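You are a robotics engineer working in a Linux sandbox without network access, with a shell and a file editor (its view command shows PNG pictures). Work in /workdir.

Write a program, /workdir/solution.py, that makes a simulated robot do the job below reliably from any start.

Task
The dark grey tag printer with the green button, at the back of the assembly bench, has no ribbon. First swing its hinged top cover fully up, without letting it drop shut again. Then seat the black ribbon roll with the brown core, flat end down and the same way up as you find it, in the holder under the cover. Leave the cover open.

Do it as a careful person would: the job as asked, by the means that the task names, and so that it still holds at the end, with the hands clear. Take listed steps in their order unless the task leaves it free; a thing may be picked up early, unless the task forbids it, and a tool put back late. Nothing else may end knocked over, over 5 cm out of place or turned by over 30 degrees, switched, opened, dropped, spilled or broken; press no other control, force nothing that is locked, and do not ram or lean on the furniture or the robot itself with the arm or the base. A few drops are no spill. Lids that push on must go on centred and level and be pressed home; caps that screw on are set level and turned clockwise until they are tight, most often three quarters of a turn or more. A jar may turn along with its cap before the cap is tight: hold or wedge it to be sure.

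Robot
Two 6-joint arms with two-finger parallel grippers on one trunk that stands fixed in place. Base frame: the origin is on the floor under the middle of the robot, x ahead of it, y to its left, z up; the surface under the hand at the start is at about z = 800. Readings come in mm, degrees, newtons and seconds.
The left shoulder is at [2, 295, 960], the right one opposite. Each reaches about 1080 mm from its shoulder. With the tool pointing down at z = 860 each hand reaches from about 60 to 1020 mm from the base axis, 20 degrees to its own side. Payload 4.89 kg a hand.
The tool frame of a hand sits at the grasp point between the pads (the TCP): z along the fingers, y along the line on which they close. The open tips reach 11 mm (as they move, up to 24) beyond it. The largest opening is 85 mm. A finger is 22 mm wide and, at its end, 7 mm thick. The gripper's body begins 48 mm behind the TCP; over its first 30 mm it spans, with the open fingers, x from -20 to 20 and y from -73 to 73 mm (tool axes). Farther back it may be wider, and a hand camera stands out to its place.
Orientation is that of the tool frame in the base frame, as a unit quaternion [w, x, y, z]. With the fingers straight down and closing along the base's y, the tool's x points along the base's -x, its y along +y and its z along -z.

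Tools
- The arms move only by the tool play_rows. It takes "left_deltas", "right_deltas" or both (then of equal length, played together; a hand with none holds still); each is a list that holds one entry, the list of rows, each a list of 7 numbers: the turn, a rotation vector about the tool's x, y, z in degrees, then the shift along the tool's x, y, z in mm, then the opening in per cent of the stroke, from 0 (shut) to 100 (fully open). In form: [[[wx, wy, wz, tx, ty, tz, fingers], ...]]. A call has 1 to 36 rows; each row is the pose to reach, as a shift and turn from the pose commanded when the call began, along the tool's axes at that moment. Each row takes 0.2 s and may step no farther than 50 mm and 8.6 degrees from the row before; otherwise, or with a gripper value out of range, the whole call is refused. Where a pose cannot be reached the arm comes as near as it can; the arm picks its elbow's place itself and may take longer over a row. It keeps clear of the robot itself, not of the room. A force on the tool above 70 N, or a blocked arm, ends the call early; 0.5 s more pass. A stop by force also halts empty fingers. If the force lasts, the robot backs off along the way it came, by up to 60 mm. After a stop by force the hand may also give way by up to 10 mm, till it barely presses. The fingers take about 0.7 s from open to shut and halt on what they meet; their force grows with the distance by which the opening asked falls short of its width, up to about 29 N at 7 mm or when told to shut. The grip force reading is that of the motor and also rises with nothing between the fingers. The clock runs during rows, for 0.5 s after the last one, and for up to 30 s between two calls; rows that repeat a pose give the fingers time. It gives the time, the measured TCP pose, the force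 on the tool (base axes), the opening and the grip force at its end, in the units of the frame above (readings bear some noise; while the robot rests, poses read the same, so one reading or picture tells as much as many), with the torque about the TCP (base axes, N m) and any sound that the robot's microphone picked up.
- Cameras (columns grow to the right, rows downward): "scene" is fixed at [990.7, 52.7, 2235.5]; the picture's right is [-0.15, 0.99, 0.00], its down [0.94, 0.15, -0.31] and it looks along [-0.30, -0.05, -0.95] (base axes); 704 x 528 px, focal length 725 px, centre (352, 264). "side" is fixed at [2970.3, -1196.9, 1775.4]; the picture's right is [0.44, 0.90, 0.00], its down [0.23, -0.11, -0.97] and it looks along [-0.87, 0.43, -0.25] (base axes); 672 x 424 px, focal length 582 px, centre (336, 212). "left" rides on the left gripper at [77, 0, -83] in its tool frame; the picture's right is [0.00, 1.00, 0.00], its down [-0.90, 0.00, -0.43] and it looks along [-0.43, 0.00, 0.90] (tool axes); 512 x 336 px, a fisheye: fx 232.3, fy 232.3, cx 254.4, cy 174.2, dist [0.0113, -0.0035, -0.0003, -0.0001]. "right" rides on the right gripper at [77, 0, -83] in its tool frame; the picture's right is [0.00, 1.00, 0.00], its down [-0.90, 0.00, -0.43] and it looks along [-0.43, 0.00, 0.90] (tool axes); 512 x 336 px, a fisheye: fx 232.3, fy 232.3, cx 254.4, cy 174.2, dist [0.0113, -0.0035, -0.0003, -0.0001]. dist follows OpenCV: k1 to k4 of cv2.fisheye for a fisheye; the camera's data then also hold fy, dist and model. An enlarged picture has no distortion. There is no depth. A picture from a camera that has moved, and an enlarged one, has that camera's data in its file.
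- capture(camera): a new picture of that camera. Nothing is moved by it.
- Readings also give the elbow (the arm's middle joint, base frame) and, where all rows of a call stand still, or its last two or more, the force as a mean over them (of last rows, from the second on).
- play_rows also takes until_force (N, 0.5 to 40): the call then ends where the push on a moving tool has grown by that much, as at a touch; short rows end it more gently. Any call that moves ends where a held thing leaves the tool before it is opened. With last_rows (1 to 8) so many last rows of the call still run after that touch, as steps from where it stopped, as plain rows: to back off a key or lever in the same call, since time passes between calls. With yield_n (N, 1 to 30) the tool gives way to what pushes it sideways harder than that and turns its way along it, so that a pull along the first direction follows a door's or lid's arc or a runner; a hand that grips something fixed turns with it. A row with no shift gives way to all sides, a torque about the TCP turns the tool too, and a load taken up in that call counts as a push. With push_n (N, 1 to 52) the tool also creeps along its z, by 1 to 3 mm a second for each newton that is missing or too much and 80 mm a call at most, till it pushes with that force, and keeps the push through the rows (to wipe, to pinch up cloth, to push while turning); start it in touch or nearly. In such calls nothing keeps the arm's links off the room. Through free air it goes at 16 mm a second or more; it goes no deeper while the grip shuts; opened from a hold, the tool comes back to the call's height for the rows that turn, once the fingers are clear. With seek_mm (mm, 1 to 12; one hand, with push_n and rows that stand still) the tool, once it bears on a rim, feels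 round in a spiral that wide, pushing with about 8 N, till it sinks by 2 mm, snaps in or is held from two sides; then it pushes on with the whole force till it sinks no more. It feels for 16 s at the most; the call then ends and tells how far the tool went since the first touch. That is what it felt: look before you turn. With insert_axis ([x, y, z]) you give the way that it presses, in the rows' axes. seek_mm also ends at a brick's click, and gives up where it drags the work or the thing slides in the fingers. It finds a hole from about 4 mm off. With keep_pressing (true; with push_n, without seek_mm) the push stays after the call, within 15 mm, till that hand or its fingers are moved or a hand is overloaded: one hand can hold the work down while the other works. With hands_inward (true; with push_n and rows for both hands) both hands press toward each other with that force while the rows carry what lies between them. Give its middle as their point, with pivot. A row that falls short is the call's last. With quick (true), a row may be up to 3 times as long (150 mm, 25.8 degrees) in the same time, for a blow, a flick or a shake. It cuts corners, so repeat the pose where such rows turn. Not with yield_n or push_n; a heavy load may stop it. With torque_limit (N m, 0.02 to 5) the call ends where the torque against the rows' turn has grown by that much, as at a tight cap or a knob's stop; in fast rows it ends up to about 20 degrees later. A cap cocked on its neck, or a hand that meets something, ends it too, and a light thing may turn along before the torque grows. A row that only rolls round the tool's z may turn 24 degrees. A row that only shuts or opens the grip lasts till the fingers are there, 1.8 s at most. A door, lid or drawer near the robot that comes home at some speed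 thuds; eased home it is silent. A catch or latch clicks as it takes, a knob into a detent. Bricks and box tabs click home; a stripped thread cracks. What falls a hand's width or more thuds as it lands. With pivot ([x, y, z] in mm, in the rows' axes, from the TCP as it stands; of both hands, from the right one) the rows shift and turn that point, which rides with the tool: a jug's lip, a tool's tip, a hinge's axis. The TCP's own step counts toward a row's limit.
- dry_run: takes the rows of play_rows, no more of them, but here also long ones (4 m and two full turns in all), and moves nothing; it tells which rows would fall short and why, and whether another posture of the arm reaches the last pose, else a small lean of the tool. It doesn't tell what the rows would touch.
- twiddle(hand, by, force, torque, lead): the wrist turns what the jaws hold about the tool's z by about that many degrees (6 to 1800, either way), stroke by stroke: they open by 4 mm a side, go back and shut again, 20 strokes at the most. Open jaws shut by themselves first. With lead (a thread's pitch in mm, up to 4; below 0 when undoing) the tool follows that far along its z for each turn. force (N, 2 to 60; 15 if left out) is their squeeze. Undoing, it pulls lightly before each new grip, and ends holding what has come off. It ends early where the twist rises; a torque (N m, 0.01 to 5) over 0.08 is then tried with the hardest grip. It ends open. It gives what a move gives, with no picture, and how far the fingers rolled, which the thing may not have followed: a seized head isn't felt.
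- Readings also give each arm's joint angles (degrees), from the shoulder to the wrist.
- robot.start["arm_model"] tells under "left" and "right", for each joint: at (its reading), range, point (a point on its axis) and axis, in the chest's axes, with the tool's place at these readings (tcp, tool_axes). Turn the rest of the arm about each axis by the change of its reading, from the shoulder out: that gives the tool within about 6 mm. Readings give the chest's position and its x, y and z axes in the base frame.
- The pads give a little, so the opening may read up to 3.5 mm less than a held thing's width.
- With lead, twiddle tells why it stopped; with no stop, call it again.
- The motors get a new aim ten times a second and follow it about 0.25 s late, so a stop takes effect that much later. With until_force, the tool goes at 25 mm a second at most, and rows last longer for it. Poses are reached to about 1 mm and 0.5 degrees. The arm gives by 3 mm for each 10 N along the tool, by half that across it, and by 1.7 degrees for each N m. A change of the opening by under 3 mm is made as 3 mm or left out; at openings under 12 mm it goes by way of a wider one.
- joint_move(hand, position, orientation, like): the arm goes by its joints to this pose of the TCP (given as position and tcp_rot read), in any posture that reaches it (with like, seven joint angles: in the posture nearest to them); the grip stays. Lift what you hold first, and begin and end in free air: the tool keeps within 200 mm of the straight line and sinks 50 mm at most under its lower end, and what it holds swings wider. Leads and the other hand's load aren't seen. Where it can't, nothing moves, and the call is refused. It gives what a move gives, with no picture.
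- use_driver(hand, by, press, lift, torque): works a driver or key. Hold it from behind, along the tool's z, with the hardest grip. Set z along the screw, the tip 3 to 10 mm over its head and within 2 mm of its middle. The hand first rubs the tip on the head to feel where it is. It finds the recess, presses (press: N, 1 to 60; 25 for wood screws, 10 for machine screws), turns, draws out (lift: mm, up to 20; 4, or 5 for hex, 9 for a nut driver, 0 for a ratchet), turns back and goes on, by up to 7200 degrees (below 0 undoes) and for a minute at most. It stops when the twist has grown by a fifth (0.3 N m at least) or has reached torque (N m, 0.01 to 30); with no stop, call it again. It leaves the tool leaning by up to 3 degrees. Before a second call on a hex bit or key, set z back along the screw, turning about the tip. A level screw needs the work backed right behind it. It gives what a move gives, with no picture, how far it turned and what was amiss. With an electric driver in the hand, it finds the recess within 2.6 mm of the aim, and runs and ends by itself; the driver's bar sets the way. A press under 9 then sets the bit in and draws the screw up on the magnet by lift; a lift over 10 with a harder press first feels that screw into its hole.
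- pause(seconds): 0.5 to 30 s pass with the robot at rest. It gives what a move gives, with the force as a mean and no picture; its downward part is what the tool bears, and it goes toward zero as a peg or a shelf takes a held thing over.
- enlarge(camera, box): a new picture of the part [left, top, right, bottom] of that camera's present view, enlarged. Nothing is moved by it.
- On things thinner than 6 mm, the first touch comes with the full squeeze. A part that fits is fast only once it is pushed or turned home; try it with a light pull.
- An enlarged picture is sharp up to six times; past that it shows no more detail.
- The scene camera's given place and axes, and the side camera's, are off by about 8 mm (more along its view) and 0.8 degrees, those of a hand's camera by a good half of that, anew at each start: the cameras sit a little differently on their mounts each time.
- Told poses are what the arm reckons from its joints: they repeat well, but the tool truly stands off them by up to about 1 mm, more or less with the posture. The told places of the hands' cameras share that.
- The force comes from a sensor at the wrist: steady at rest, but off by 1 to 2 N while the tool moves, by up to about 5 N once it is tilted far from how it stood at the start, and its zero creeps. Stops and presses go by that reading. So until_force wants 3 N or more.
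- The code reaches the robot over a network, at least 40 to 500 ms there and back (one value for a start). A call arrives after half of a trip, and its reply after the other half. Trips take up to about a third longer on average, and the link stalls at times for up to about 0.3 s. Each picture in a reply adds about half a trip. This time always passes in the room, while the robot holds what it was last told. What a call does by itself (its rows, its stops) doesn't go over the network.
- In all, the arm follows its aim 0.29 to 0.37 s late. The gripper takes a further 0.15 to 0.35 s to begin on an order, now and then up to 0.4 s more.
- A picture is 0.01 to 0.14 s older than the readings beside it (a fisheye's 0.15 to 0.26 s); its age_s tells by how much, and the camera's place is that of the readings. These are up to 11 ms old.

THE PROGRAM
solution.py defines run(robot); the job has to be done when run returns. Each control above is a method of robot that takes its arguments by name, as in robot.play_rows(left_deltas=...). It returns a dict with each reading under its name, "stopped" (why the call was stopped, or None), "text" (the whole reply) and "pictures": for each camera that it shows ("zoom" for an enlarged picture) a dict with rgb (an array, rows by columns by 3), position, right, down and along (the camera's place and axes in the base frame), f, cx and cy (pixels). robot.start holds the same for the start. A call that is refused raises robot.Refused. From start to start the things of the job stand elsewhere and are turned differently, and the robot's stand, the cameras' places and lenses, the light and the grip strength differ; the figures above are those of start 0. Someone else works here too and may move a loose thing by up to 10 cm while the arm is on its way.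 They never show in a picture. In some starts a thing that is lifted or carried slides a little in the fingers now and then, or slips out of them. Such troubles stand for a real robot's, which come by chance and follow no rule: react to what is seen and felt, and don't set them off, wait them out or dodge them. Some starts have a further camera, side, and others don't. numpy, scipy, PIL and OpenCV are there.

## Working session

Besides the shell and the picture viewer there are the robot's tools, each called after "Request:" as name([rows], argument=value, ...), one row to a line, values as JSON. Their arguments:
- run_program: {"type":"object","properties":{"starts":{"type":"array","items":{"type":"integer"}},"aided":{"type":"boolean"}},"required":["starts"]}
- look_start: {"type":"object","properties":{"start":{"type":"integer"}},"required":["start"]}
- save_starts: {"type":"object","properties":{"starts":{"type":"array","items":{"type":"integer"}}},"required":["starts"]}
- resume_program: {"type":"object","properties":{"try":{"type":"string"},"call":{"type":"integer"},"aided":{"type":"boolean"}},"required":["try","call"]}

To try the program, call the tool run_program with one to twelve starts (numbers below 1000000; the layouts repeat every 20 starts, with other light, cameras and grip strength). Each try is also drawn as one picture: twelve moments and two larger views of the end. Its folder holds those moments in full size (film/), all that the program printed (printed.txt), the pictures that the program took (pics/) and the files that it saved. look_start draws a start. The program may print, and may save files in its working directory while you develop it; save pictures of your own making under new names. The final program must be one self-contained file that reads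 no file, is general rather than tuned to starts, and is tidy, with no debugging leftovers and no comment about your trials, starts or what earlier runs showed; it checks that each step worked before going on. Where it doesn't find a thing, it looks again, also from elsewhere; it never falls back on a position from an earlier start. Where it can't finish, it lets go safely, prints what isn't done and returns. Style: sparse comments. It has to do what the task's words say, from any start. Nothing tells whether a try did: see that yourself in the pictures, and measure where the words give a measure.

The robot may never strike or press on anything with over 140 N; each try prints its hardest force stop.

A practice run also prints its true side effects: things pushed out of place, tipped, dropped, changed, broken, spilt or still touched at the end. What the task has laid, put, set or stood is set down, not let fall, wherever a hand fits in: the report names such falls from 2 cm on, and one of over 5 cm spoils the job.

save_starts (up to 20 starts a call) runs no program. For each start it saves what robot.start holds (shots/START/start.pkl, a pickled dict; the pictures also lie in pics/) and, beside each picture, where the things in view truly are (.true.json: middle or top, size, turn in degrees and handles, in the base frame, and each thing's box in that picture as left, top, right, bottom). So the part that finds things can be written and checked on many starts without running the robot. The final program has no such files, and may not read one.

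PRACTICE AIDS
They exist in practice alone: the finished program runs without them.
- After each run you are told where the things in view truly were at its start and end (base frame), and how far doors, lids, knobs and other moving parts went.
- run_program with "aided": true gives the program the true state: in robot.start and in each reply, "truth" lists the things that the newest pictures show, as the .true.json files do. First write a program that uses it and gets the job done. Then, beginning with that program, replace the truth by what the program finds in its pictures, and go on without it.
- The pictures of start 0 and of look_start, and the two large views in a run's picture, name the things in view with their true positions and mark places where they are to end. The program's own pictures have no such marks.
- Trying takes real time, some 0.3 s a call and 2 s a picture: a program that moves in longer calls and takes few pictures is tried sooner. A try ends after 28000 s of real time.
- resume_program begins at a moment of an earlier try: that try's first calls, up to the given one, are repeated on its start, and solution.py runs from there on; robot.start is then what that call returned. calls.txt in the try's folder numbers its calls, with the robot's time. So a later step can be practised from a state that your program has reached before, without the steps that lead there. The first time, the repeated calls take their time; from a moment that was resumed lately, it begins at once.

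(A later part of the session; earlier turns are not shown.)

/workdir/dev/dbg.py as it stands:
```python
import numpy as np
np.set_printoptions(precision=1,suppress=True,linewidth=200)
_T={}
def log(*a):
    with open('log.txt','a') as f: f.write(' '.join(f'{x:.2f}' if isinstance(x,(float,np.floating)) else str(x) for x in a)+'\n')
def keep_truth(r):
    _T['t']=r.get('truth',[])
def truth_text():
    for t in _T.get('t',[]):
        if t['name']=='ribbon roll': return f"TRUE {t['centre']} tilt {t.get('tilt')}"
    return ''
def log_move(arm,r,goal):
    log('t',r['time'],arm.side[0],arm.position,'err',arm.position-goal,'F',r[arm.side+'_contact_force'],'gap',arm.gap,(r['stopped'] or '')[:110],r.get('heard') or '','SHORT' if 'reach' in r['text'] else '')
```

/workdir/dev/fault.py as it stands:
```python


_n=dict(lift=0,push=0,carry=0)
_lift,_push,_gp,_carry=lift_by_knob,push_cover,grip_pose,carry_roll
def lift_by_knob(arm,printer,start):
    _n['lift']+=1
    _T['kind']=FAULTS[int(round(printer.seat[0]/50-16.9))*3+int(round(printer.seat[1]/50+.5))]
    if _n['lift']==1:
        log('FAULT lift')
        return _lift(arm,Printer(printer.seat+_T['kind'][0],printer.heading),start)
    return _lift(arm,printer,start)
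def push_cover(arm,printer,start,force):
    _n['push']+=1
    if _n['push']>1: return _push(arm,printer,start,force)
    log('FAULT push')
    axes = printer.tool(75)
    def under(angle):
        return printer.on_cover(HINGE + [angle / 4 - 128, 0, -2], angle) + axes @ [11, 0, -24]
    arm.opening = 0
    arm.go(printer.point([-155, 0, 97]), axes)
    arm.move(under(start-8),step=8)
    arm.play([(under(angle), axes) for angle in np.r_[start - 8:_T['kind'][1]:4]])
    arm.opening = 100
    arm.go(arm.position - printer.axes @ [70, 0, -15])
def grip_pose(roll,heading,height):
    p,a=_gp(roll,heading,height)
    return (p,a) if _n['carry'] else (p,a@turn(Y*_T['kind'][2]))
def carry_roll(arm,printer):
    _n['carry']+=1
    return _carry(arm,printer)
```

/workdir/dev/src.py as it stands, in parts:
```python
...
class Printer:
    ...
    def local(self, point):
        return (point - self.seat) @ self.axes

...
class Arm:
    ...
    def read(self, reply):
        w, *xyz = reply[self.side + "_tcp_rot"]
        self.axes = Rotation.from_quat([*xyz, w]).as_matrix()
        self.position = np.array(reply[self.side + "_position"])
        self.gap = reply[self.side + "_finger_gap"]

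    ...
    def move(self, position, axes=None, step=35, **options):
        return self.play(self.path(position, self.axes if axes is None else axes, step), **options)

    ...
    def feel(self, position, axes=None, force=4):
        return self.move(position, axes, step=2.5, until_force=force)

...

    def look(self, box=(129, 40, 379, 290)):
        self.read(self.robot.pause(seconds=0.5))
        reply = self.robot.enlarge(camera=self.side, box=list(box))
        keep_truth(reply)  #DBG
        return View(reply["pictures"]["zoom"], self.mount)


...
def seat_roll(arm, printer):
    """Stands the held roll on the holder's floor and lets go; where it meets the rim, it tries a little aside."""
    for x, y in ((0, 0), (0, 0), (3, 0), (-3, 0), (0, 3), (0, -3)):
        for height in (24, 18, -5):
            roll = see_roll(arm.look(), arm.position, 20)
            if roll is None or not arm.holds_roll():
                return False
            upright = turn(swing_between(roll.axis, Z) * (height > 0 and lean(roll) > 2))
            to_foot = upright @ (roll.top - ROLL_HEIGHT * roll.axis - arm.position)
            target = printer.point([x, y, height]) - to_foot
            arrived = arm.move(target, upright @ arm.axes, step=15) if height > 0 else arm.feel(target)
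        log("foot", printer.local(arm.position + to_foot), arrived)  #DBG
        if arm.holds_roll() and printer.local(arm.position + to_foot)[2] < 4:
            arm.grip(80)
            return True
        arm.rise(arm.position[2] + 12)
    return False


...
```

```bash
cd /workdir/dev; cat build.py; ls /workdir /workdir/runs | head -80
```

```text
import sys,re
s=open('/workdir/dev/src.py').read()
if sys.argv[1]=='dbg':
    s=s.replace('from dbg import *  #DBG\n',open('/workdir/dev/dbg.py').read())
    if len(sys.argv)>2:
        s+=f'\nFAULTS={sys.argv[2]}\nTILT={sys.argv[3] if len(sys.argv)>3 else None}\n'+open('/workdir/dev/fault.py').read()
else:
    s=''.join(l for l in s.splitlines(True) if '#DBG' not in l)
open('/workdir/solution.py','w').write(s)
compile(s,'solution.py','exec')
/workdir:
dev
pics
runs
shots
solution.py
start0

/workdir/runs:
002_start0
003_start0
004_start0
004_start12
004_start5
004_start6
005_start0
005_start1
005_start13
005_start19
005_start2
005_start5
006_start0
006_start21
006_start22
006_start25
006_start27
006_start31
006_start32
006_start39
007_start43
007_start46
007_start48
007_start57
008_start0
008_start21
008_start32
009_start0
009_start21
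009_start32
010_start102
010_start103
010_start104
010_start105
010_start106
010_start107
010_start108
010_start109
010_start110
010_start111
010_start113
010_start114
011_start123
011_start127
011_start130
011_start132
012_start141
012_start142
012_start144
012_start145
012_start146
012_start149
013_start200
013_start201
013_start202
013_start203
013_start204
013_start205
013_start206
013_start207
013_start208
013_start209
013_start210
013_start211
014_start10
015_start10
016_start161
016_start163
016_start165
017_start161
017_start163
```

```bash
cd /workdir/dev; python3 - <<'E'
s=open('src.py').read()
s=s.replace('''            arrived = arm.move(target, upright @ arm.axes, step=15) if height > 0 else arm.feel(target)
        log("foot", printer.local(arm.position + to_foot), arrived)  #DBG
''','''            if height > 0:
                arm.move(target, upright @ arm.axes, step=15)
            else:
                arm.feel(target)
        log("foot", printer.local(arm.position + to_foot))  #DBG
''')
s=s.replace('''    def look(self, box=(129, 40, 379, 290)):
''','''    def look(self):
''').replace('box=list(box))','box=[129, 40, 379, 290])')
open('src.py','w').write(s)
E
grep -n "look(" src.py | grep -v "look()" ; python3 build.py final; python3 -m pyflakes ../solution.py 2>&1 | head; wc -l ../solution.py; grep -n "DBG\|log(\|truth" ../solution.py; awk 'length>120' ../solution.py; cp ../solution.py sol_final_v3.py
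```

```text
372:    def look(self):
python3.13: No module named pyflakes
644 ../solution.py
205:            deep, inner, outer = np.log(view.sample(printer.on_cover(band, angle)) + 10)
```

Request:
run_program(starts=[212,213,214,215,216,217,218,219,220,221,222,223])

```text
start 212: the program ran to its end; ended at 118 s after 75 calls; force stops 0; side effects: none; picture: runs/020_start212/film.png
truly, at the start (base frame, mm): tag printer lid middle [891.0, -25.0, 952.0], turned to -0.0 degrees (shut 0.0, open 100.0); ribbon roll middle [302.0, -191.0, 820.0], turned 170.0 degrees; control unit lid middle [489.0, -310.0, 832.0], turned to -0.0 degrees (shut 0.0, open 110.0); control unit lid middle [489.0, -160.0, 832.0], turned to -0.0 degrees (shut 0.0, open 110.0); control unit middle [490.0, -310.0, 815.0], turned -93.0 degrees; control unit middle [490.0, -160.0, 815.0], turned -86.0 degrees; screwdriver direction switch middle [952.0, -276.0, 1064.0], slid to -0.0 (shut 0.0, open 10.0); electric screwdriver middle [930.0, -278.0, 978.0], turned -90.0 degrees; bracket bush middle [600.0, -490.0, 823.0], slid to 0.0 (shut 0.0, open 8.0)
truly, at the end (base frame, mm): tag printer lid middle [982.0, -25.0, 1032.0], turned to 100.0 degrees (shut 0.0, open 100.0); ribbon roll middle [895.0, -25.0, 923.0], turned -169.0 degrees; tag printer ribbon seat top [895.0, -25.0, 903.0], turned -90.0 degrees; screwdriver direction switch middle [952.0, -276.0, 1064.0], slid to -0.0 (shut 0.0, open 10.0); electric screwdriver middle [930.0, -278.0, 978.0], turned -90.0 degrees; control unit lid middle [489.0, -160.0, 832.0], turned to -0.0 degrees (shut 0.0, open 110.0); tag printer power switch middle [778.0, -110.0, 860.0], turned to 0.0 degrees (shut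 0.0, open 90.0); tag printer print button middle [850.0, -120.0, 902.0], slid to -0.0 (shut 0.0, open 5.0); control unit lid middle [489.0, -310.0, 832.0], turned to -0.0 degrees (shut 0.0, open 110.0); control unit middle [490.0, -160.0, 815.0], turned -86.0 degrees; control unit middle [490.0, -310.0, 815.0], turned -93.0 degrees; screwdriver charger power switch middle [855.0, -255.0, 862.0], turned to 0.0 degrees (shut 0.0, open 90.0)
truly, parts that move: tag printer lid turns from 0 (shut) to 100 (open) degrees: -0 at the start, -0 to 100 on the way, 100 at the end; control unit lid turns from 0 (shut) to 110 (open) degrees: -0 at the start, -0 to -0 on the way, -0 at the end; control unit lid turns from 0 (shut) to 110 (open) degrees: -0 at the start, -0 to -0 on the way, -0 at the end; screwdriver direction switch slides from 0 (shut) to 10 (open) mm: -0 at the start, -0 to -0 on the way, -0 at the end; bracket bush slides from 0 (shut) to 8 (open) mm: 0 at the start, 0 to 0 on the way, 0 at the end; tag printer print button slides from 0 (shut) to 5 (open) mm: -0 at the start, -0 to -0 on the way, -0 at the end; tag printer power switch turns from 0 (shut) to 90 (open) degrees: 0 at the start, 0 to 0 on the way, 0 at the end; screwdriver charger power switch turns from 0 (shut) to 90 (open) degrees: 0 at the start, 0 to 0 on the way, 0 at the end
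Done: the cover is open and the roll is seated.

start 213: the program ran to its end; ended at 109 s after 73 calls; force stops 0; side effects: none; picture: runs/020_start213/film.png
truly, at the start (base frame, mm): tag printer lid middle [891.0, 25.0, 952.0], turned to -0.0 degrees (shut 0.0, open 100.0); ribbon roll middle [405.0, 209.0, 820.0], turned 79.0 degrees
truly, at the end (base frame, mm): tag printer lid middle [982.0, 25.0, 1032.0], turned to 100.0 degrees (shut 0.0, open 100.0); ribbon roll middle [895.0, 25.0, 923.0], turned 39.0 degrees; tag printer ribbon seat top [895.0, 25.0, 903.0], turned -90.0 degrees; counting scale tare button middle [767.0, 205.0, 852.0], slid to -0.0 (shut 0.0, open 5.0); loaded housing middle [607.0, 185.0, 811.0], turned -87.0 degrees; circuit board middle [607.0, 185.0, 810.0], turned -87.0 degrees; loaded housing middle [527.0, 185.0, 811.0], turned -90.0 degrees; circuit board middle [527.0, 185.0, 810.0], turned -90.0 degrees; counting scale power switch middle [765.0, 355.0, 856.0], turned to 0.0 degrees (shut 0.0, open 90.0); cover middle [604.0, 323.0, 805.0], turned -89.0 degrees; sensor middle [587.0, 55.0, 812.0], turned -94.0 degrees; tray middle [567.0, 325.0, 811.0], turned -91.0 degrees; cover middle [531.0, 327.0, 805.0], turned -89.0 degrees; sensor middle [517.0, 55.0, 812.0], turned -90.0 degrees
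truly, parts that move: tag printer lid turns from 0 (shut) to 100 (open) degrees: -0 at the start, -0 to 100 on the way, 100 at the end; tag printer print button slides from 0 (shut) to 5 (open) mm: -0 at the start, -0 to -0 on the way, -0 at the end; tag printer power switch turns from 0 (shut) to 90 (open) degrees: 0 at the start, 0 to 0 on the way, 0 at the end; screwdriver charger power switch turns from 0 (shut) to 90 (open) degrees: 0 at the start, 0 to 0 on the way, 0 at the end; counting scale tare button slides from 0 (shut) to 5 (open) mm: -0 at the start, -0 to -0 on the way, -0 at the end; control unit screw slides from 0 (shut) to 6 (open) mm: 0 at the start, 0 to 0 on the way, 0 at the end; control unit lid turns from 0 (shut) to 110 (open) degrees: -0 at the start, -0 to -0 on the way, -0 at the end; counting scale pan slides from -1 (shut) to 9 (open) mm: -0 at the start, -0 to -0 on the way, -0 at the end
Done: the cover is open and the roll is seated.

start 214: the program ran to its end; ended at 129 s after 83 calls; force stops 0; side effects: none; picture: runs/020_start214/film.png
truly, at the start (base frame, mm): tag printer lid middle [891.0, 25.0, 952.0], turned to -0.0 degrees (shut 0.0, open 100.0); ribbon roll middle [330.0, -76.0, 820.0], turned -112.0 degrees; tag printer ribbon seat top [895.0, 25.0, 903.0], turned -90.0 degrees; control unit lid middle [509.0, -260.0, 832.0], turned to -0.0 degrees (shut 0.0, open 110.0); control unit middle [510.0, -260.0, 815.0], turned -93.0 degrees; control unit lid middle [509.0, -110.0, 832.0], turned to -0.0 degrees (shut 0.0, open 110.0)
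truly, at the end (base frame, mm): tag printer lid middle [982.0, 25.0, 1032.0], turned to 100.0 degrees (shut 0.0, open 100.0); ribbon roll middle [895.0, 25.0, 923.0], turned -92.0 degrees; tag printer ribbon seat top [895.0, 25.0, 903.0], turned -90.0 degrees; counting scale tare button middle [767.0, 205.0, 852.0], slid to -0.0 (shut 0.0, open 5.0); loaded housing middle [565.0, 185.0, 811.0], turned -87.0 degrees; circuit board middle [565.0, 185.0, 810.0], turned -87.0 degrees; counting scale power switch middle [765.0, 355.0, 856.0], turned to 0.0 degrees (shut 0.0, open 90.0); loaded housing middle [485.0, 185.0, 811.0], turned -90.0 degrees; circuit board middle [485.0, 185.0, 810.0], turned -90.0 degrees; cover middle [562.0, 323.0, 805.0], turned -89.0 degrees; sensor middle [545.0, 55.0, 812.0], turned -94.0 degrees; tray middle [525.0, 325.0, 811.0], turned -91.0 degrees; cover middle [489.0, 327.0, 805.0], turned -89.0 degrees
truly, parts that move: tag printer lid turns from 0 (shut) to 100 (open) degrees: -0 at the start, -0 to 100 on the way, 100 at the end; control unit lid turns from 0 (shut) to 110 (open) degrees: -0 at the start, -0 to -0 on the way, -0 at the end; control unit lid turns from 0 (shut) to 110 (open) degrees: -0 at the start, -0 to -0 on the way, -0 at the end; tag printer print button slides from 0 (shut) to 5 (open) mm: -0 at the start, -0 to -0 on the way, -0 at the end; tag printer power switch turns from 0 (shut) to 90 (open) degrees: 0 at the start, 0 to 0 on the way, 0 at the end; screwdriver direction switch slides from 0 (shut) to 10 (open) mm: -0 at the start, -0 to -0 on the way, -0 at the end; screwdriver charger power switch turns from 0 (shut) to 90 (open) degrees: 0 at the start, 0 to 0 on the way, 0 at the end; counting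 scale tare button slides from 0 (shut) to 5 (open) mm: -0 at the start, -0 to -0 on the way, -0 at the end
Done: the cover is open and the roll is seated.

start 215: the program ran to its end; ended at 121 s after 73 calls; force stops 0; side effects: none; picture: runs/020_start215/film.png
truly, at the start (base frame, mm): tag printer lid middle [941.0, 25.0, 952.0], turned to -0.0 degrees (shut 0.0, open 100.0); ribbon roll middle [469.0, -57.0, 820.0], turned 169.0 degrees; tag printer ribbon seat top [945.0, 25.0, 903.0], turned -90.0 degrees
truly, at the end (base frame, mm): tag printer lid middle [1032.0, 25.0, 1032.0], turned to 100.0 degrees (shut 0.0, open 100.0); ribbon roll middle [945.0, 25.0, 923.0], turned 169.0 degrees; tag printer ribbon seat top [945.0, 25.0, 903.0], turned -90.0 degrees; loaded housing middle [571.0, 185.0, 811.0], turned -90.0 degrees; circuit board middle [571.0, 185.0, 810.0], turned -90.0 degrees; loaded housing middle [651.0, 185.0, 811.0], turned -87.0 degrees; circuit board middle [651.0, 185.0, 810.0], turned -87.0 degrees; counting scale tare button middle [816.0, 205.0, 852.0], slid to -0.0 (shut 0.0, open 5.0); tray middle [611.0, 325.0, 811.0], turned -91.0 degrees; cover middle [575.0, 327.0, 805.0], turned -89.0 degrees; sensor middle [631.0, 55.0, 812.0], turned -94.0 degrees; cover middle [648.0, 323.0, 805.0], turned -89.0 degrees; sensor middle [561.0, 55.0, 812.0], turned -90.0 degrees; counting scale power switch middle [815.0, 355.0, 856.0], turned to 0.0 degrees (shut 0.0, open 90.0)
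truly, parts that move: tag printer lid turns from 0 (shut) to 100 (open) degrees: -0 at the start, -0 to 100 on the way, 100 at the end; tag printer print button slides from 0 (shut) to 5 (open) mm: -0 at the start, -0 to -0 on the way, -0 at the end; tag printer power switch turns from 0 (shut) to 90 (open) degrees: 0 at the start, 0 to 0 on the way, 0 at the end; screwdriver direction switch slides from 0 (shut) to 10 (open) mm: -0 at the start, -0 to -0 on the way, -0 at the end; counting scale tare button slides from 0 (shut) to 5 (open) mm: -0 at the start, -0 to -0 on the way, -0 at the end; screwdriver charger power switch turns from 0 (shut) to 90 (open) degrees: 0 at the start, 0 to 0 on the way, 0 at the end; control unit lid turns from 0 (shut) to 110 (open) degrees: -0 at the start, -0 to -0 on the way, -0 at the end; counting scale pan slides from -1 (shut) to 9 (open) mm: -0 at the start, -0 to -0 on the way, -0 at the end
Done: the cover is open and the roll is seated.

start 216: the program ran to its end; ended at 126 s after 73 calls; force stops 0; side effects: none; picture: runs/020_start216/film.png
truly, at the start (base frame, mm): tag printer lid middle [891.0, 25.0, 952.0], turned to -0.0 degrees (shut 0.0, open 100.0); ribbon roll middle [363.0, 19.0, 820.0], turned -28.0 degrees; cover middle [563.0, 327.0, 805.0], turned -89.0 degrees; tray middle [599.0, 325.0, 811.0], turned -91.0 degrees; loaded housing middle [559.0, 185.0, 811.0], turned -90.0 degrees; circuit board middle [559.0, 185.0, 810.0], turned -90.0 degrees; cover middle [636.0, 323.0, 805.0], turned -89.0 degrees; control unit lid middle [583.0, -110.0, 832.0], turned to -0.0 degrees (shut 0.0, open 110.0); control unit lid middle [583.0, -260.0, 832.0], turned to -0.0 degrees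 (shut 0.0, open 110.0); counting scale power switch middle [765.0, 355.0, 856.0], turned to 0.0 degrees (shut 0.0, open 90.0); loaded housing middle [639.0, 185.0, 811.0], turned -87.0 degrees; sensor housing middle [567.0, 471.0, 815.0], turned -91.0 degrees
truly, at the end (base frame, mm): tag printer lid middle [982.0, 25.0, 1032.0], turned to 100.0 degrees (shut 0.0, open 100.0); ribbon roll middle [895.0, 25.0, 923.0], turned -28.0 degrees; tag printer ribbon seat top [895.0, 25.0, 903.0], turned -90.0 degrees; counting scale tare button middle [767.0, 205.0, 852.0], slid to -0.0 (shut 0.0, open 5.0); loaded housing middle [559.0, 185.0, 811.0], turned -90.0 degrees; loaded housing middle [639.0, 185.0, 811.0], turned -87.0 degrees; circuit board middle [559.0, 185.0, 810.0], turned -90.0 degrees; circuit board middle [639.0, 185.0, 810.0], turned -87.0 degrees; counting scale power switch middle [765.0, 355.0, 856.0], turned to 0.0 degrees (shut 0.0, open 90.0); tray middle [599.0, 325.0, 811.0], turned -91.0 degrees; sensor middle [619.0, 55.0, 812.0], turned -94.0 degrees; cover middle [636.0, 323.0, 805.0], turned -89.0 degrees; cover middle [563.0, 327.0, 805.0], turned -89.0 degrees; sensor middle [549.0, 55.0, 812.0], turned -90.0 degrees
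truly, parts that move: tag printer lid turns from 0 (shut) to 100 (open) degrees: -0 at the start, -0 to 100 on the way, 100 at the end; control unit lid turns from 0 (shut) to 110 (open) degrees: -0 at the start, -0 to -0 on the way, -0 at the end; control unit lid turns from 0 (shut) to 110 (open) degrees: -0 at the start, -0 to -0 on the way, -0 at the end; counting scale power switch turns from 0 (shut) to 90 (open) degrees: 0 at the start, 0 to 0 on the way, 0 at the end; tag printer print button slides from 0 (shut) to 5 (open) mm: -0 at the start, -0 to -0 on the way, -0 at the end; tag printer power switch turns from 0 (shut) to 90 (open) degrees: 0 at the start, 0 to 0 on the way, 0 at the end; screwdriver direction switch slides from 0 (shut) to 10 (open) mm: -0 at the start, -0 to -0 on the way, -0 at the end; counting scale tare button slides from 0 (shut) to 5 (open) mm: -0 at the start, -0 to -0 on the way, -0 at the end
Done: the cover is open and the roll is seated.

start 217: the program ran to its end; ended at 140 s after 73 calls; force stops 0; side effects: none; picture: runs/020_start217/film.png
truly, at the start (base frame, mm): tag printer lid middle [891.0, 75.0, 952.0], turned to -0.0 degrees (shut 0.0, open 100.0); ribbon roll middle [398.0, -182.0, 820.0], turned -82.0 degrees; loaded housing middle [511.0, 235.0, 811.0], turned -90.0 degrees; circuit board middle [511.0, 235.0, 810.0], turned -90.0 degrees; loaded housing middle [591.0, 235.0, 811.0], turned -87.0 degrees; circuit board middle [591.0, 235.0, 810.0], turned -87.0 degrees; cover middle [515.0, 377.0, 805.0], turned -89.0 degrees; tray middle [551.0, 375.0, 811.0], turned -91.0 degrees; control unit lid middle [535.0, -210.0, 832.0], turned to -0.0 degrees (shut 0.0, open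 110.0); control unit screw middle [534.0, -256.0, 835.0], slid to 6.0 (shut 0.0, open 6.0); cover middle [588.0, 373.0, 805.0], turned -89.0 degrees; control unit lid middle [535.0, -60.0, 832.0], turned to -0.0 degrees (shut 0.0, open 110.0); sensor middle [501.0, 105.0, 812.0], turned -90.0 degrees; sensor middle [571.0, 105.0, 812.0], turned -94.0 degrees; control unit middle [536.0, -210.0, 815.0], turned -93.0 degrees
truly, at the end (base frame, mm): tag printer lid middle [982.0, 75.0, 1032.0], turned to 100.0 degrees (shut 0.0, open 100.0); ribbon roll middle [896.0, 74.0, 923.0], turned -42.0 degrees; tag printer ribbon seat top [895.0, 75.0, 903.0], turned -90.0 degrees; counting scale tare button middle [767.0, 255.0, 852.0], slid to -0.0 (shut 0.0, open 5.0); loaded housing middle [591.0, 235.0, 811.0], turned -87.0 degrees; circuit board middle [591.0, 235.0, 810.0], turned -87.0 degrees; sensor middle [571.0, 105.0, 812.0], turned -94.0 degrees; loaded housing middle [511.0, 235.0, 811.0], turned -90.0 degrees; circuit board middle [511.0, 235.0, 810.0], turned -90.0 degrees; sensor middle [501.0, 105.0, 812.0], turned -90.0 degrees; counting scale power switch middle [765.0, 405.0, 856.0], turned to 0.0 degrees (shut 0.0, open 90.0); cover middle [588.0, 373.0, 805.0], turned -89.0 degrees
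truly, parts that move: tag printer lid turns from 0 (shut) to 100 (open) degrees: -0 at the start, -0 to 100 on the way, 100 at the end; control unit lid turns from 0 (shut) to 110 (open) degrees: -0 at the start, -0 to -0 on the way, -0 at the end; control unit screw slides from 0 (shut) to 6 (open) mm: 6 at the start, 0 to 6 on the way, 6 at the end; control unit lid turns from 0 (shut) to 110 (open) degrees: -0 at the start, -0 to -0 on the way, -0 at the end; tag printer print button slides from 0 (shut) to 5 (open) mm: -0 at the start, -0 to -0 on the way, -0 at the end; tag printer power switch turns from 0 (shut) to 90 (open) degrees: 0 at the start, 0 to 0 on the way, 0 at the end; counting scale tare button slides from 0 (shut) to 5 (open) mm: -0 at the start, -0 to -0 on the way, -0 at the end; screwdriver direction switch slides from 0 (shut) to 10 (open) mm: -0 at the start, -0 to -0 on the way, -0 at the end
Done: the cover is open and the roll is seated.

start 218: the program ran to its end; ended at 146 s after 83 calls; force stops 0; side effects: none; picture: runs/020_start218/film.png
truly, at the start (base frame, mm): tag printer lid middle [891.0, 25.0, 952.0], turned to -0.0 degrees (shut 0.0, open 100.0); ribbon roll middle [381.0, 129.0, 820.0], turned 37.0 degrees; tag printer ribbon seat top [895.0, 25.0, 903.0], turned -90.0 degrees
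truly, at the end (base frame, mm): tag printer lid middle [982.0, 25.0, 1032.0], turned to 100.0 degrees (shut 0.0, open 100.0); ribbon roll middle [895.0, 25.0, 923.0], turned 16.0 degrees; tag printer ribbon seat top [895.0, 25.0, 903.0], turned -90.0 degrees; counting scale tare button middle [766.0, 205.0, 852.0], slid to -0.0 (shut 0.0, open 5.0); loaded housing middle [584.0, 185.0, 811.0], turned -87.0 degrees; circuit board middle [584.0, 185.0, 810.0], turned -87.0 degrees; loaded housing middle [504.0, 185.0, 811.0], turned -90.0 degrees; circuit board middle [504.0, 185.0, 810.0], turned -90.0 degrees; counting scale power switch middle [765.0, 355.0, 856.0], turned to 0.0 degrees (shut 0.0, open 90.0); cover middle [581.0, 323.0, 805.0], turned -89.0 degrees; sensor middle [564.0, 55.0, 812.0], turned -94.0 degrees; tray middle [544.0, 325.0, 811.0], turned -91.0 degrees; cover middle [508.0, 327.0, 805.0], turned -89.0 degrees; sensor middle [494.0, 55.0, 812.0], turned -90.0 degrees
truly, parts that move: tag printer lid turns from 0 (shut) to 100 (open) degrees: -0 at the start, -0 to 100 on the way, 100 at the end; tag printer print button slides from 0 (shut) to 5 (open) mm: -0 at the start, -0 to -0 on the way, -0 at the end; tag printer power switch turns from 0 (shut) to 90 (open) degrees: 0 at the start, 0 to 0 on the way, 0 at the end; screwdriver direction switch slides from 0 (shut) to 10 (open) mm: -0 at the start, -0 to -0 on the way, -0 at the end; counting scale tare button slides from 0 (shut) to 5 (open) mm: -0 at the start, -0 to -0 on the way, -0 at the end; screwdriver charger power switch turns from 0 (shut) to 90 (open) degrees: 0 at the start, 0 to 0 on the way, 0 at the end; counting scale pan slides from -1 (shut) to 9 (open) mm: -0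 at the start, -0 to -0 on the way, -0 at the end; control unit lid turns from 0 (shut) to 110 (open) degrees: -0 at the start, -0 to -0 on the way, -0 at the end
Done: the cover is open and the roll is seated.

start 219: the program ran to its end; ended at 118 s after 83 calls; force stops 0; side effects: none; picture: runs/020_start219/film.png
truly, at the start (base frame, mm): tag printer lid middle [841.0, 25.0, 952.0], turned to -0.0 degrees (shut 0.0, open 100.0); ribbon roll middle [366.0, -158.0, 820.0], turned -89.0 degrees; control unit lid middle [523.0, -260.0, 832.0], turned to -0.0 degrees (shut 0.0, open 110.0); control unit lid middle [523.0, -110.0, 832.0], turned to -0.0 degrees (shut 0.0, open 110.0); control unit middle [524.0, -260.0, 815.0], turned -93.0 degrees
truly, at the end (base frame, mm): tag printer lid middle [932.0, 25.0, 1032.0], turned to 100.0 degrees (shut 0.0, open 100.0); ribbon roll middle [845.0, 25.0, 923.0], turned -70.0 degrees; tag printer ribbon seat top [845.0, 25.0, 903.0], turned -90.0 degrees; counting scale tare button middle [717.0, 205.0, 852.0], slid to -0.0 (shut 0.0, open 5.0); counting scale power switch middle [715.0, 355.0, 856.0], turned to 0.0 degrees (shut 0.0, open 90.0); loaded housing middle [579.0, 185.0, 811.0], turned -87.0 degrees; circuit board middle [579.0, 185.0, 810.0], turned -87.0 degrees; loaded housing middle [499.0, 185.0, 811.0], turned -90.0 degrees; circuit board middle [499.0, 185.0, 810.0], turned -90.0 degrees; counting scale pan middle [850.0, 280.0, 877.0], slid to -0.0 (shut -1.0, open 9.0); cover middle [576.0, 323.0, 805.0], turned -89.0 degrees; sensor middle [559.0, 55.0, 812.0], turned -94.0 degrees; tray middle [539.0, 325.0, 811.0], turned -91.0 degrees; cover middle [503.0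, 327.0, 805.0], turned -89.0 degrees; sensor middle [489.0, 55.0, 812.0], turned -90.0 degrees
truly, parts that move: tag printer lid turns from 0 (shut) to 100 (open) degrees: -0 at the start, -0 to 100 on the way, 100 at the end; control unit lid turns from 0 (shut) to 110 (open) degrees: -0 at the start, -0 to -0 on the way, -0 at the end; control unit lid turns from 0 (shut) to 110 (open) degrees: -0 at the start, -0 to -0 on the way, -0 at the end; tag printer print button slides from 0 (shut) to 5 (open) mm: -0 at the start, -0 to -0 on the way, -0 at the end; tag printer power switch turns from 0 (shut) to 90 (open) degrees: 0 at the start, 0 to 0 on the way, 0 at the end; screwdriver direction switch slides from 0 (shut) to 10 (open) mm: -0 at the start, -0 to -0 on the way, -0 at the end; screwdriver charger power switch turns from 0 (shut) to 90 (open) degrees: 0 at the start, 0 to 0 on the way, 0 at the end; counting scale tare button slides from 0 (shut) to 5 (open) mm: -0 at the start, -0 to -0 on the way, -0 at the end
Done: the cover is open and the roll is seated.

start 220: the program ran to its end; ended at 127 s after 89 calls; force stops 0; side effects: none; picture: runs/020_start220/film.png
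truly, at the start (base frame, mm): tag printer lid middle [891.0, 25.0, 952.0], turned to -0.0 degrees (shut 0.0, open 100.0); ribbon roll middle [491.0, 18.0, 820.0], turned -69.0 degrees; control unit screw middle [623.0, -100.0, 841.0], slid to 0.0 (shut 0.0, open 6.0); control unit screw middle [622.0, -158.0, 835.0], slid to 6.0 (shut 0.0, open 6.0); control unit lid middle [620.0, -204.0, 832.0], turned to -0.0 degrees (shut 0.0, open 110.0); control unit lid middle [620.0, -54.0, 832.0], turned to -0.0 degrees (shut 0.0, open 110.0); control unit screw middle [617.0, -8.0, 841.0], slid to 0.0 (shut 0.0, open 6.0); control unit middle [620.0, -204.0, 815.0], turned -93.0 degrees
truly, at the end (base frame, mm): tag printer lid middle [982.0, 25.0, 1032.0], turned to 100.0 degrees (shut 0.0, open 100.0); ribbon roll middle [896.0, 25.0, 923.0], turned -87.0 degrees; tag printer ribbon seat top [895.0, 25.0, 903.0], turned -90.0 degrees; counting scale tare button middle [766.0, 205.0, 852.0], slid to -0.0 (shut 0.0, open 5.0); loaded housing middle [595.0, 241.0, 811.0], turned -90.0 degrees; circuit board middle [595.0, 241.0, 810.0], turned -90.0 degrees; sensor middle [585.0, 111.0, 812.0], turned -90.0 degrees; loaded housing middle [675.0, 241.0, 811.0], turned -87.0 degrees; sensor middle [655.0, 111.0, 812.0], turned -94.0 degrees; circuit board middle [675.0, 241.0, 810.0], turned -87.0 degrees; counting scale power switch middle [765.0, 355.0, 856.0], turned to 0.0 degrees (shut 0.0, open 90.0); control unit screw middle [617.0, -8.0, 841.0], slid to 0.0 (shut 0.0, open 6.0)
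truly, parts that move: tag printer lid turns from 0 (shut) to 100 (open) degrees: -0 at the start, -0 to 100 on the way, 100 at the end; control unit screw slides from 0 (shut) to 6 (open) mm: 0 at the start, 0 to 6 on the way, 0 at the end; control unit lid turns from 0 (shut) to 110 (open) degrees: -0 at the start, -0 to -0 on the way, -0 at the end; control unit lid turns from 0 (shut) to 110 (open) degrees: -0 at the start, -0 to -0 on the way, -0 at the end; tag printer print button slides from 0 (shut) to 5 (open) mm: -0 at the start, -0 to -0 on the way, -0 at the end; tag printer power switch turns from 0 (shut) to 90 (open) degrees: 0 at the start, 0 to 0 on the way, 0 at the end; counting scale tare button slides from 0 (shut) to 5 (open) mm: -0 at the start, -0 to -0 on the way, -0 at the end; screwdriver charger power switch turns from 0 (shut) to 90 (open) degrees: 0 at the start, 0 to 0 on the way, 0 at the end
Done: the cover is open and the roll is seated.

start 221: the program ran to its end; ended at 132 s after 73 calls; force stops 0; side effects: none; picture: runs/020_start221/film.png
truly, at the start (base frame, mm): tag printer lid middle [891.0, -25.0, 952.0], turned to -0.0 degrees (shut 0.0, open 100.0); ribbon roll middle [364.0, -121.0, 820.0], turned 107.0 degrees; loaded housing middle [500.0, 135.0, 811.0], turned -90.0 degrees; circuit board middle [500.0, 135.0, 810.0], turned -90.0 degrees; loaded housing middle [580.0, 135.0, 811.0], turned -87.0 degrees; circuit board middle [580.0, 135.0, 810.0], turned -87.0 degrees; tray middle [540.0, 275.0, 811.0], turned -91.0 degrees; cover middle [504.0, 277.0, 805.0], turned -89.0 degrees; cover middle [577.0, 273.0, 805.0], turned -89.0 degrees; counting scale tare button middle [766.0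, 155.0, 852.0], slid to -0.0 (shut 0.0, open 5.0); sensor middle [560.0, 5.0, 812.0], turned -94.0 degrees; sensor middle [490.0, 5.0, 812.0], turned -90.0 degrees; counting scale power switch middle [765.0, 305.0, 856.0], turned to 0.0 degrees (shut 0.0, open 90.0); sensor housing middle [508.0, 421.0, 815.0], turned -91.0 degrees; sensor housing middle [581.0, 418.0, 815.0], turned -92.0 degrees
truly, at the end (base frame, mm): tag printer lid middle [982.0, -25.0, 1032.0], turned to 100.0 degrees (shut 0.0, open 100.0); ribbon roll middle [893.0, -25.0, 923.0], turned 127.0 degrees; tag printer ribbon seat top [895.0, -25.0, 903.0], turned -90.0 degrees; screwdriver direction switch middle [952.0, -276.0, 1064.0], slid to -0.0 (shut 0.0, open 10.0); control unit lid middle [525.0, -160.0, 832.0], turned to -0.0 degrees (shut 0.0, open 110.0); electric screwdriver middle [931.0, -278.0, 978.0], turned -90.0 degrees; control unit lid middle [525.0, -310.0, 832.0], turned to -0.0 degrees (shut 0.0, open 110.0); tag printer power switch middle [778.0, -110.0, 860.0], turned to 0.0 degrees (shut 0.0, open 90.0); tag printer print button middle [850.0, -120.0, 902.0], slid to -0.0 (shut 0.0, open 5.0); control unit middle [525.0, -160.0, 815.0], turned -86.0 degrees; control unit middle [525.0, -310.0, 815.0], turned -93.0 degrees; screwdriver charger power switch middle [855.0, -255.0, 862.0], turned to 0.0 degrees (shut 0.0, open 90.0)
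truly, parts that move: tag printer lid turns from 0 (shut) to 100 (open) degrees: -0 at the start, -0 to 100 on the way, 100 at the end; counting scale tare button slides from 0 (shut) to 5 (open) mm: -0 at the start, -0 to -0 on the way, -0 at the end; counting scale power switch turns from 0 (shut) to 90 (open) degrees: 0 at the start, 0 to 0 on the way, 0 at the end; tag printer print button slides from 0 (shut) to 5 (open) mm: -0 at the start, -0 to -0 on the way, -0 at the end; tag printer power switch turns from 0 (shut) to 90 (open) degrees: 0 at the start, 0 to 0 on the way, 0 at the end; screwdriver direction switch slides from 0 (shut) to 10 (open) mm: -0 at the start, -0 to -0 on the way, -0 at the end; screwdriver charger power switch turns from 0 (shut) to 90 (open) degrees: 0 at the start, 0 to 0 on the way, 0 at the end; control unit lid turns from 0 (shut) to 110 (open) degrees: -0 at the start, -0 to -0 on the way, -0 at the end
Done: the cover is open and the roll is seated.

start 222: the program ran to its end; ended at 130 s after 83 calls; force stops 0; side effects: none; picture: runs/020_start222/film.png
truly, at the start (base frame, mm): tag printer lid middle [891.0, 75.0, 952.0], turned to -0.0 degrees (shut 0.0, open 100.0); ribbon roll middle [383.0, 192.0, 820.0], turned -112.0 degrees; tag printer ribbon seat top [895.0, 75.0, 903.0], turned -90.0 degrees; control unit screw middle [622.0, -134.0, 835.0], slid to 6.0 (shut 0.0, open 6.0); control unit lid middle [619.0, -180.0, 832.0], turned to -0.0 degrees (shut 0.0, open 110.0); control unit screw middle [618.0, -226.0, 835.0], slid to 6.0 (shut 0.0, open 6.0); control unit screw middle [623.0, -76.0, 841.0], slid to 0.0 (shut 0.0, open 6.0)
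truly, at the end (base frame, mm): tag printer lid middle [982.0, 75.0, 1032.0], turned to 100.0 degrees (shut 0.0, open 100.0); ribbon roll middle [895.0, 75.0, 923.0], turned -152.0 degrees; tag printer ribbon seat top [895.0, 75.0, 903.0], turned -90.0 degrees; counting scale tare button middle [767.0, 255.0, 852.0], slid to -0.0 (shut 0.0, open 5.0); sensor middle [585.0, 135.0, 812.0], turned -90.0 degrees; sensor middle [655.0, 135.0, 812.0], turned -94.0 degrees; loaded housing middle [595.0, 265.0, 811.0], turned -90.0 degrees; circuit board middle [595.0, 265.0, 810.0], turned -90.0 degrees; control unit screw middle [617.0, 16.0, 841.0], slid to 0.0 (shut 0.0, open 6.0); loaded housing middle [675.0, 265.0, 811.0], turned -87.0 degrees; circuit board middle [675.0, 265.0, 810.0], turned -87.0 degrees; counting scale power switch middle [765.0, 405.0, 856.0], turned to 0.0 degrees (shut 0.0, open 90.0)
truly, parts that move: tag printer lid turns from 0 (shut) to 100 (open) degrees: -0 at the start, -0 to 100 on the way, 100 at the end; control unit screw slides from 0 (shut) to 6 (open) mm: 6 at the start, 0 to 6 on the way, 0 at the end; control unit lid turns from 0 (shut) to 110 (open) degrees: -0 at the start, -0 to -0 on the way, -0 at the end; tag printer print button slides from 0 (shut) to 5 (open) mm: -0 at the start, -0 to -0 on the way, -0 at the end; tag printer power switch turns from 0 (shut) to 90 (open) degrees: 0 at the start, 0 to 0 on the way, 0 at the end; screwdriver direction switch slides from 0 (shut) to 10 (open) mm: -0 at the start, -0 to -0 on the way, -0 at the end; screwdriver charger power switch turns from 0 (shut) to 90 (open) degrees: 0 at the start, 0 to 0 on the way, 0 at the end; counting scale tare button slides from 0 (shut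) to 5 (open) mm: -0 at the start, -0 to -0 on the way, -0 at the end
Done: the cover is open and the roll is seated.

start 223: the program ran to its end; ended at 122 s after 73 calls; force stops 0; side effects: none; picture: runs/020_start223/film.png
truly, at the start (base frame, mm): tag printer lid middle [891.0, 25.0, 952.0], turned to -0.0 degrees (shut 0.0, open 100.0); ribbon roll middle [336.0, -210.0, 820.0], turned -55.0 degrees; control unit lid middle [551.0, -110.0, 832.0], turned to -0.0 degrees (shut 0.0, open 110.0); control unit lid middle [551.0, -260.0, 832.0], turned to -0.0 degrees (shut 0.0, open 110.0); control unit middle [552.0, -110.0, 815.0], turned -86.0 degrees
truly, at the end (base frame, mm): tag printer lid middle [982.0, 25.0, 1032.0], turned to 100.0 degrees (shut 0.0, open 100.0); ribbon roll middle [895.0, 24.0, 923.0], turned -15.0 degrees; tag printer ribbon seat top [895.0, 25.0, 903.0], turned -90.0 degrees; counting scale tare button middle [767.0, 205.0, 852.0], slid to -0.0 (shut 0.0, open 5.0); loaded housing middle [607.0, 185.0, 811.0], turned -87.0 degrees; circuit board middle [607.0, 185.0, 810.0], turned -87.0 degrees; loaded housing middle [527.0, 185.0, 811.0], turned -90.0 degrees; circuit board middle [527.0, 185.0, 810.0], turned -90.0 degrees; counting scale power switch middle [765.0, 355.0, 856.0], turned to 0.0 degrees (shut 0.0, open 90.0); cover middle [604.0, 323.0, 805.0], turned -89.0 degrees; sensor middle [587.0, 55.0, 812.0], turned -94.0 degrees; tray middle [567.0, 325.0, 811.0], turned -91.0 degrees; cover middle [531.0, 327.0, 805.0], turned -89.0 degrees; sensor middle [517.0, 55.0, 812.0], turned -90.0 degrees
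truly, parts that move: tag printer lid turns from 0 (shut) to 100 (open) degrees: -0 at the start, -0 to 100 on the way, 100 at the end; control unit lid turns from 0 (shut) to 110 (open) degrees: -0 at the start, -0 to -0 on the way, -0 at the end; control unit lid turns from 0 (shut) to 110 (open) degrees: -0 at the start, -0 to -0 on the way, -0 at the end; tag printer print button slides from 0 (shut) to 5 (open) mm: -0 at the start, -0 to -0 on the way, -0 at the end; tag printer power switch turns from 0 (shut) to 90 (open) degrees: 0 at the start, 0 to 0 on the way, 0 at the end; screwdriver direction switch slides from 0 (shut) to 10 (open) mm: -0 at the start, -0 to -0 on the way, -0 at the end; counting scale tare button slides from 0 (shut) to 5 (open) mm: -0 at the start, -0 to -0 on the way, -0 at the end; screwdriver charger power switch turns from 0 (shut) to 90 (open) degrees: 0 at the start, 0 to 0 on the way, 0 at the end
Done: the cover is open and the roll is seated.
```

View /workdir/runs/020_start222/film.png

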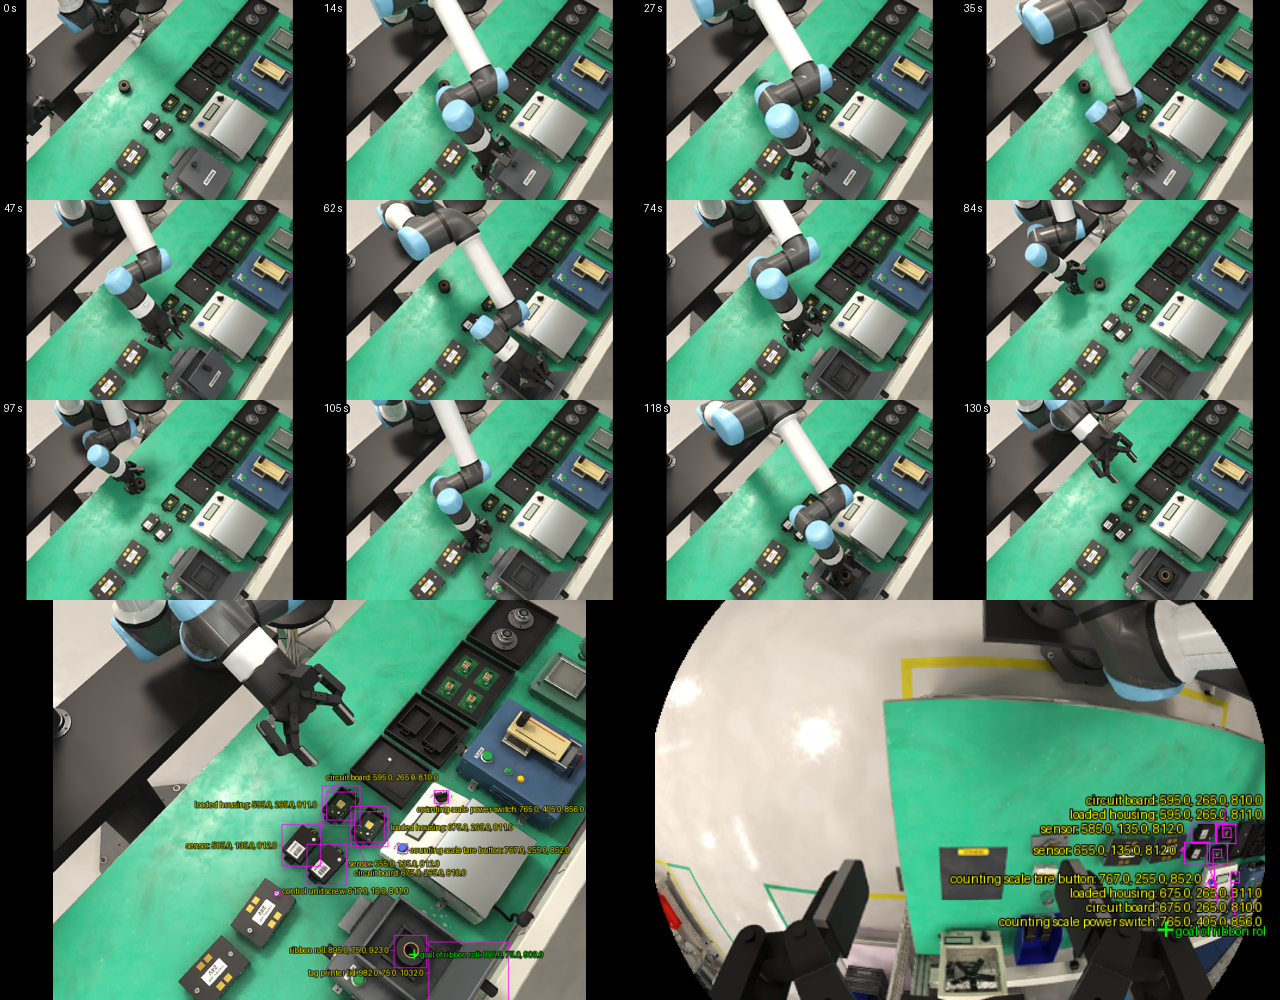

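```bash
cd /workdir/runs; for d in 020_start*; do echo $d $(cat $d/printed.txt | tr '\n' ' '); done; cat 020_start220/calls.txt | cut -c1-200 | head -100
```

```text
020_start212 Done: the cover is open and the roll is seated.
020_start213 Done: the cover is open and the roll is seated.
020_start214 Done: the cover is open and the roll is seated.
020_start215 Done: the cover is open and the roll is seated.
020_start216 Done: the cover is open and the roll is seated.
020_start217 Done: the cover is open and the roll is seated.
020_start218 Done: the cover is open and the roll is seated.
020_start219 Done: the cover is open and the roll is seated.
020_start220 Done: the cover is open and the roll is seated.
020_start221 Done: the cover is open and the roll is seated.
020_start222 Done: the cover is open and the roll is seated.
020_start223 Done: the cover is open and the roll is seated.
1 3.5 s play_rows
2 6.7 s play_rows
3 7.7 s pause
4 7.8 s enlarge
5 13.2 s play_rows
6 14.3 s pause
7 14.3 s enlarge
8 19.7 s play_rows
9 20.8 s pause
10 20.9 s enlarge
11 24.1 s play_rows
12 25.1 s pause
13 25.2 s enlarge
14 28.9 s play_rows
15 30.0 s play_rows
16 33.8 s play_rows
17 35.3 s play_rows
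18 39.2 s play_rows
19 40.8 s play_rows
20 41.9 s play_rows
21 44.4 s play_rows
22 45.4 s pause
23 45.5 s enlarge
24 48.0 s play_rows
25 52.9 s play_rows
26 56.9 s play_rows
27 59.0 s play_rows
28 61.0 s play_rows
29 66.3 s play_rows
30 67.5 s pause
31 67.5 s enlarge
32 68.5 s play_rows
33 70.1 s play_rows
34 70.2 s capture
35 70.4 s dry_run
36 73.0 s play_rows
37 74.2 s pause
38 74.3 s enlarge
39 74.6 s dry_run
40 74.7 s dry_run
41 76.0 s play_rows
42 77.1 s pause
43 77.2 s enlarge
44 78.7 s play_rows
45 79.8 s pause
46 79.8 s enlarge
47 81.5 s play_rows
48 82.6 s pause
49 82.7 s enlarge
50 84.1 s play_rows
51 84.2 s dry_run
52 85.1 s play_rows
53 86.2 s pause
54 86.3 s enlarge
55 86.6 s dry_run
56 86.7 s dry_run
57 88.3 s play_rows
58 89.4 s pause
59 89.5 s enlarge
60 91.0 s play_rows
61 92.0 s pause
62 92.1 s enlarge
63 95.4 s play_rows
64 96.5 s pause
65 96.5 s enlarge
66 98.9 s play_rows
67 100.2 s play_rows
68 102.9 s play_rows
69 104.7 s play_rows
70 106.6 s play_rows
71 107.7 s pause
72 107.8 s enlarge
73 109.2 s play_rows
74 110.4 s pause
75 110.5 s enlarge
76 111.5 s play_rows
77 112.6 s pause
78 112.7 s enlarge
79 115.6 s play_rows
80 117.0 s play_rows
81 118.5 s play_rows
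82 118.6 s dry_run
83 119.9 s play_rows
84 121.0 s pause
85 121.1 s enlarge
86 122.9 s play_rows
87 124.0 s pause
88 124.0 s enlarge
89 126.6 s play_rows
```

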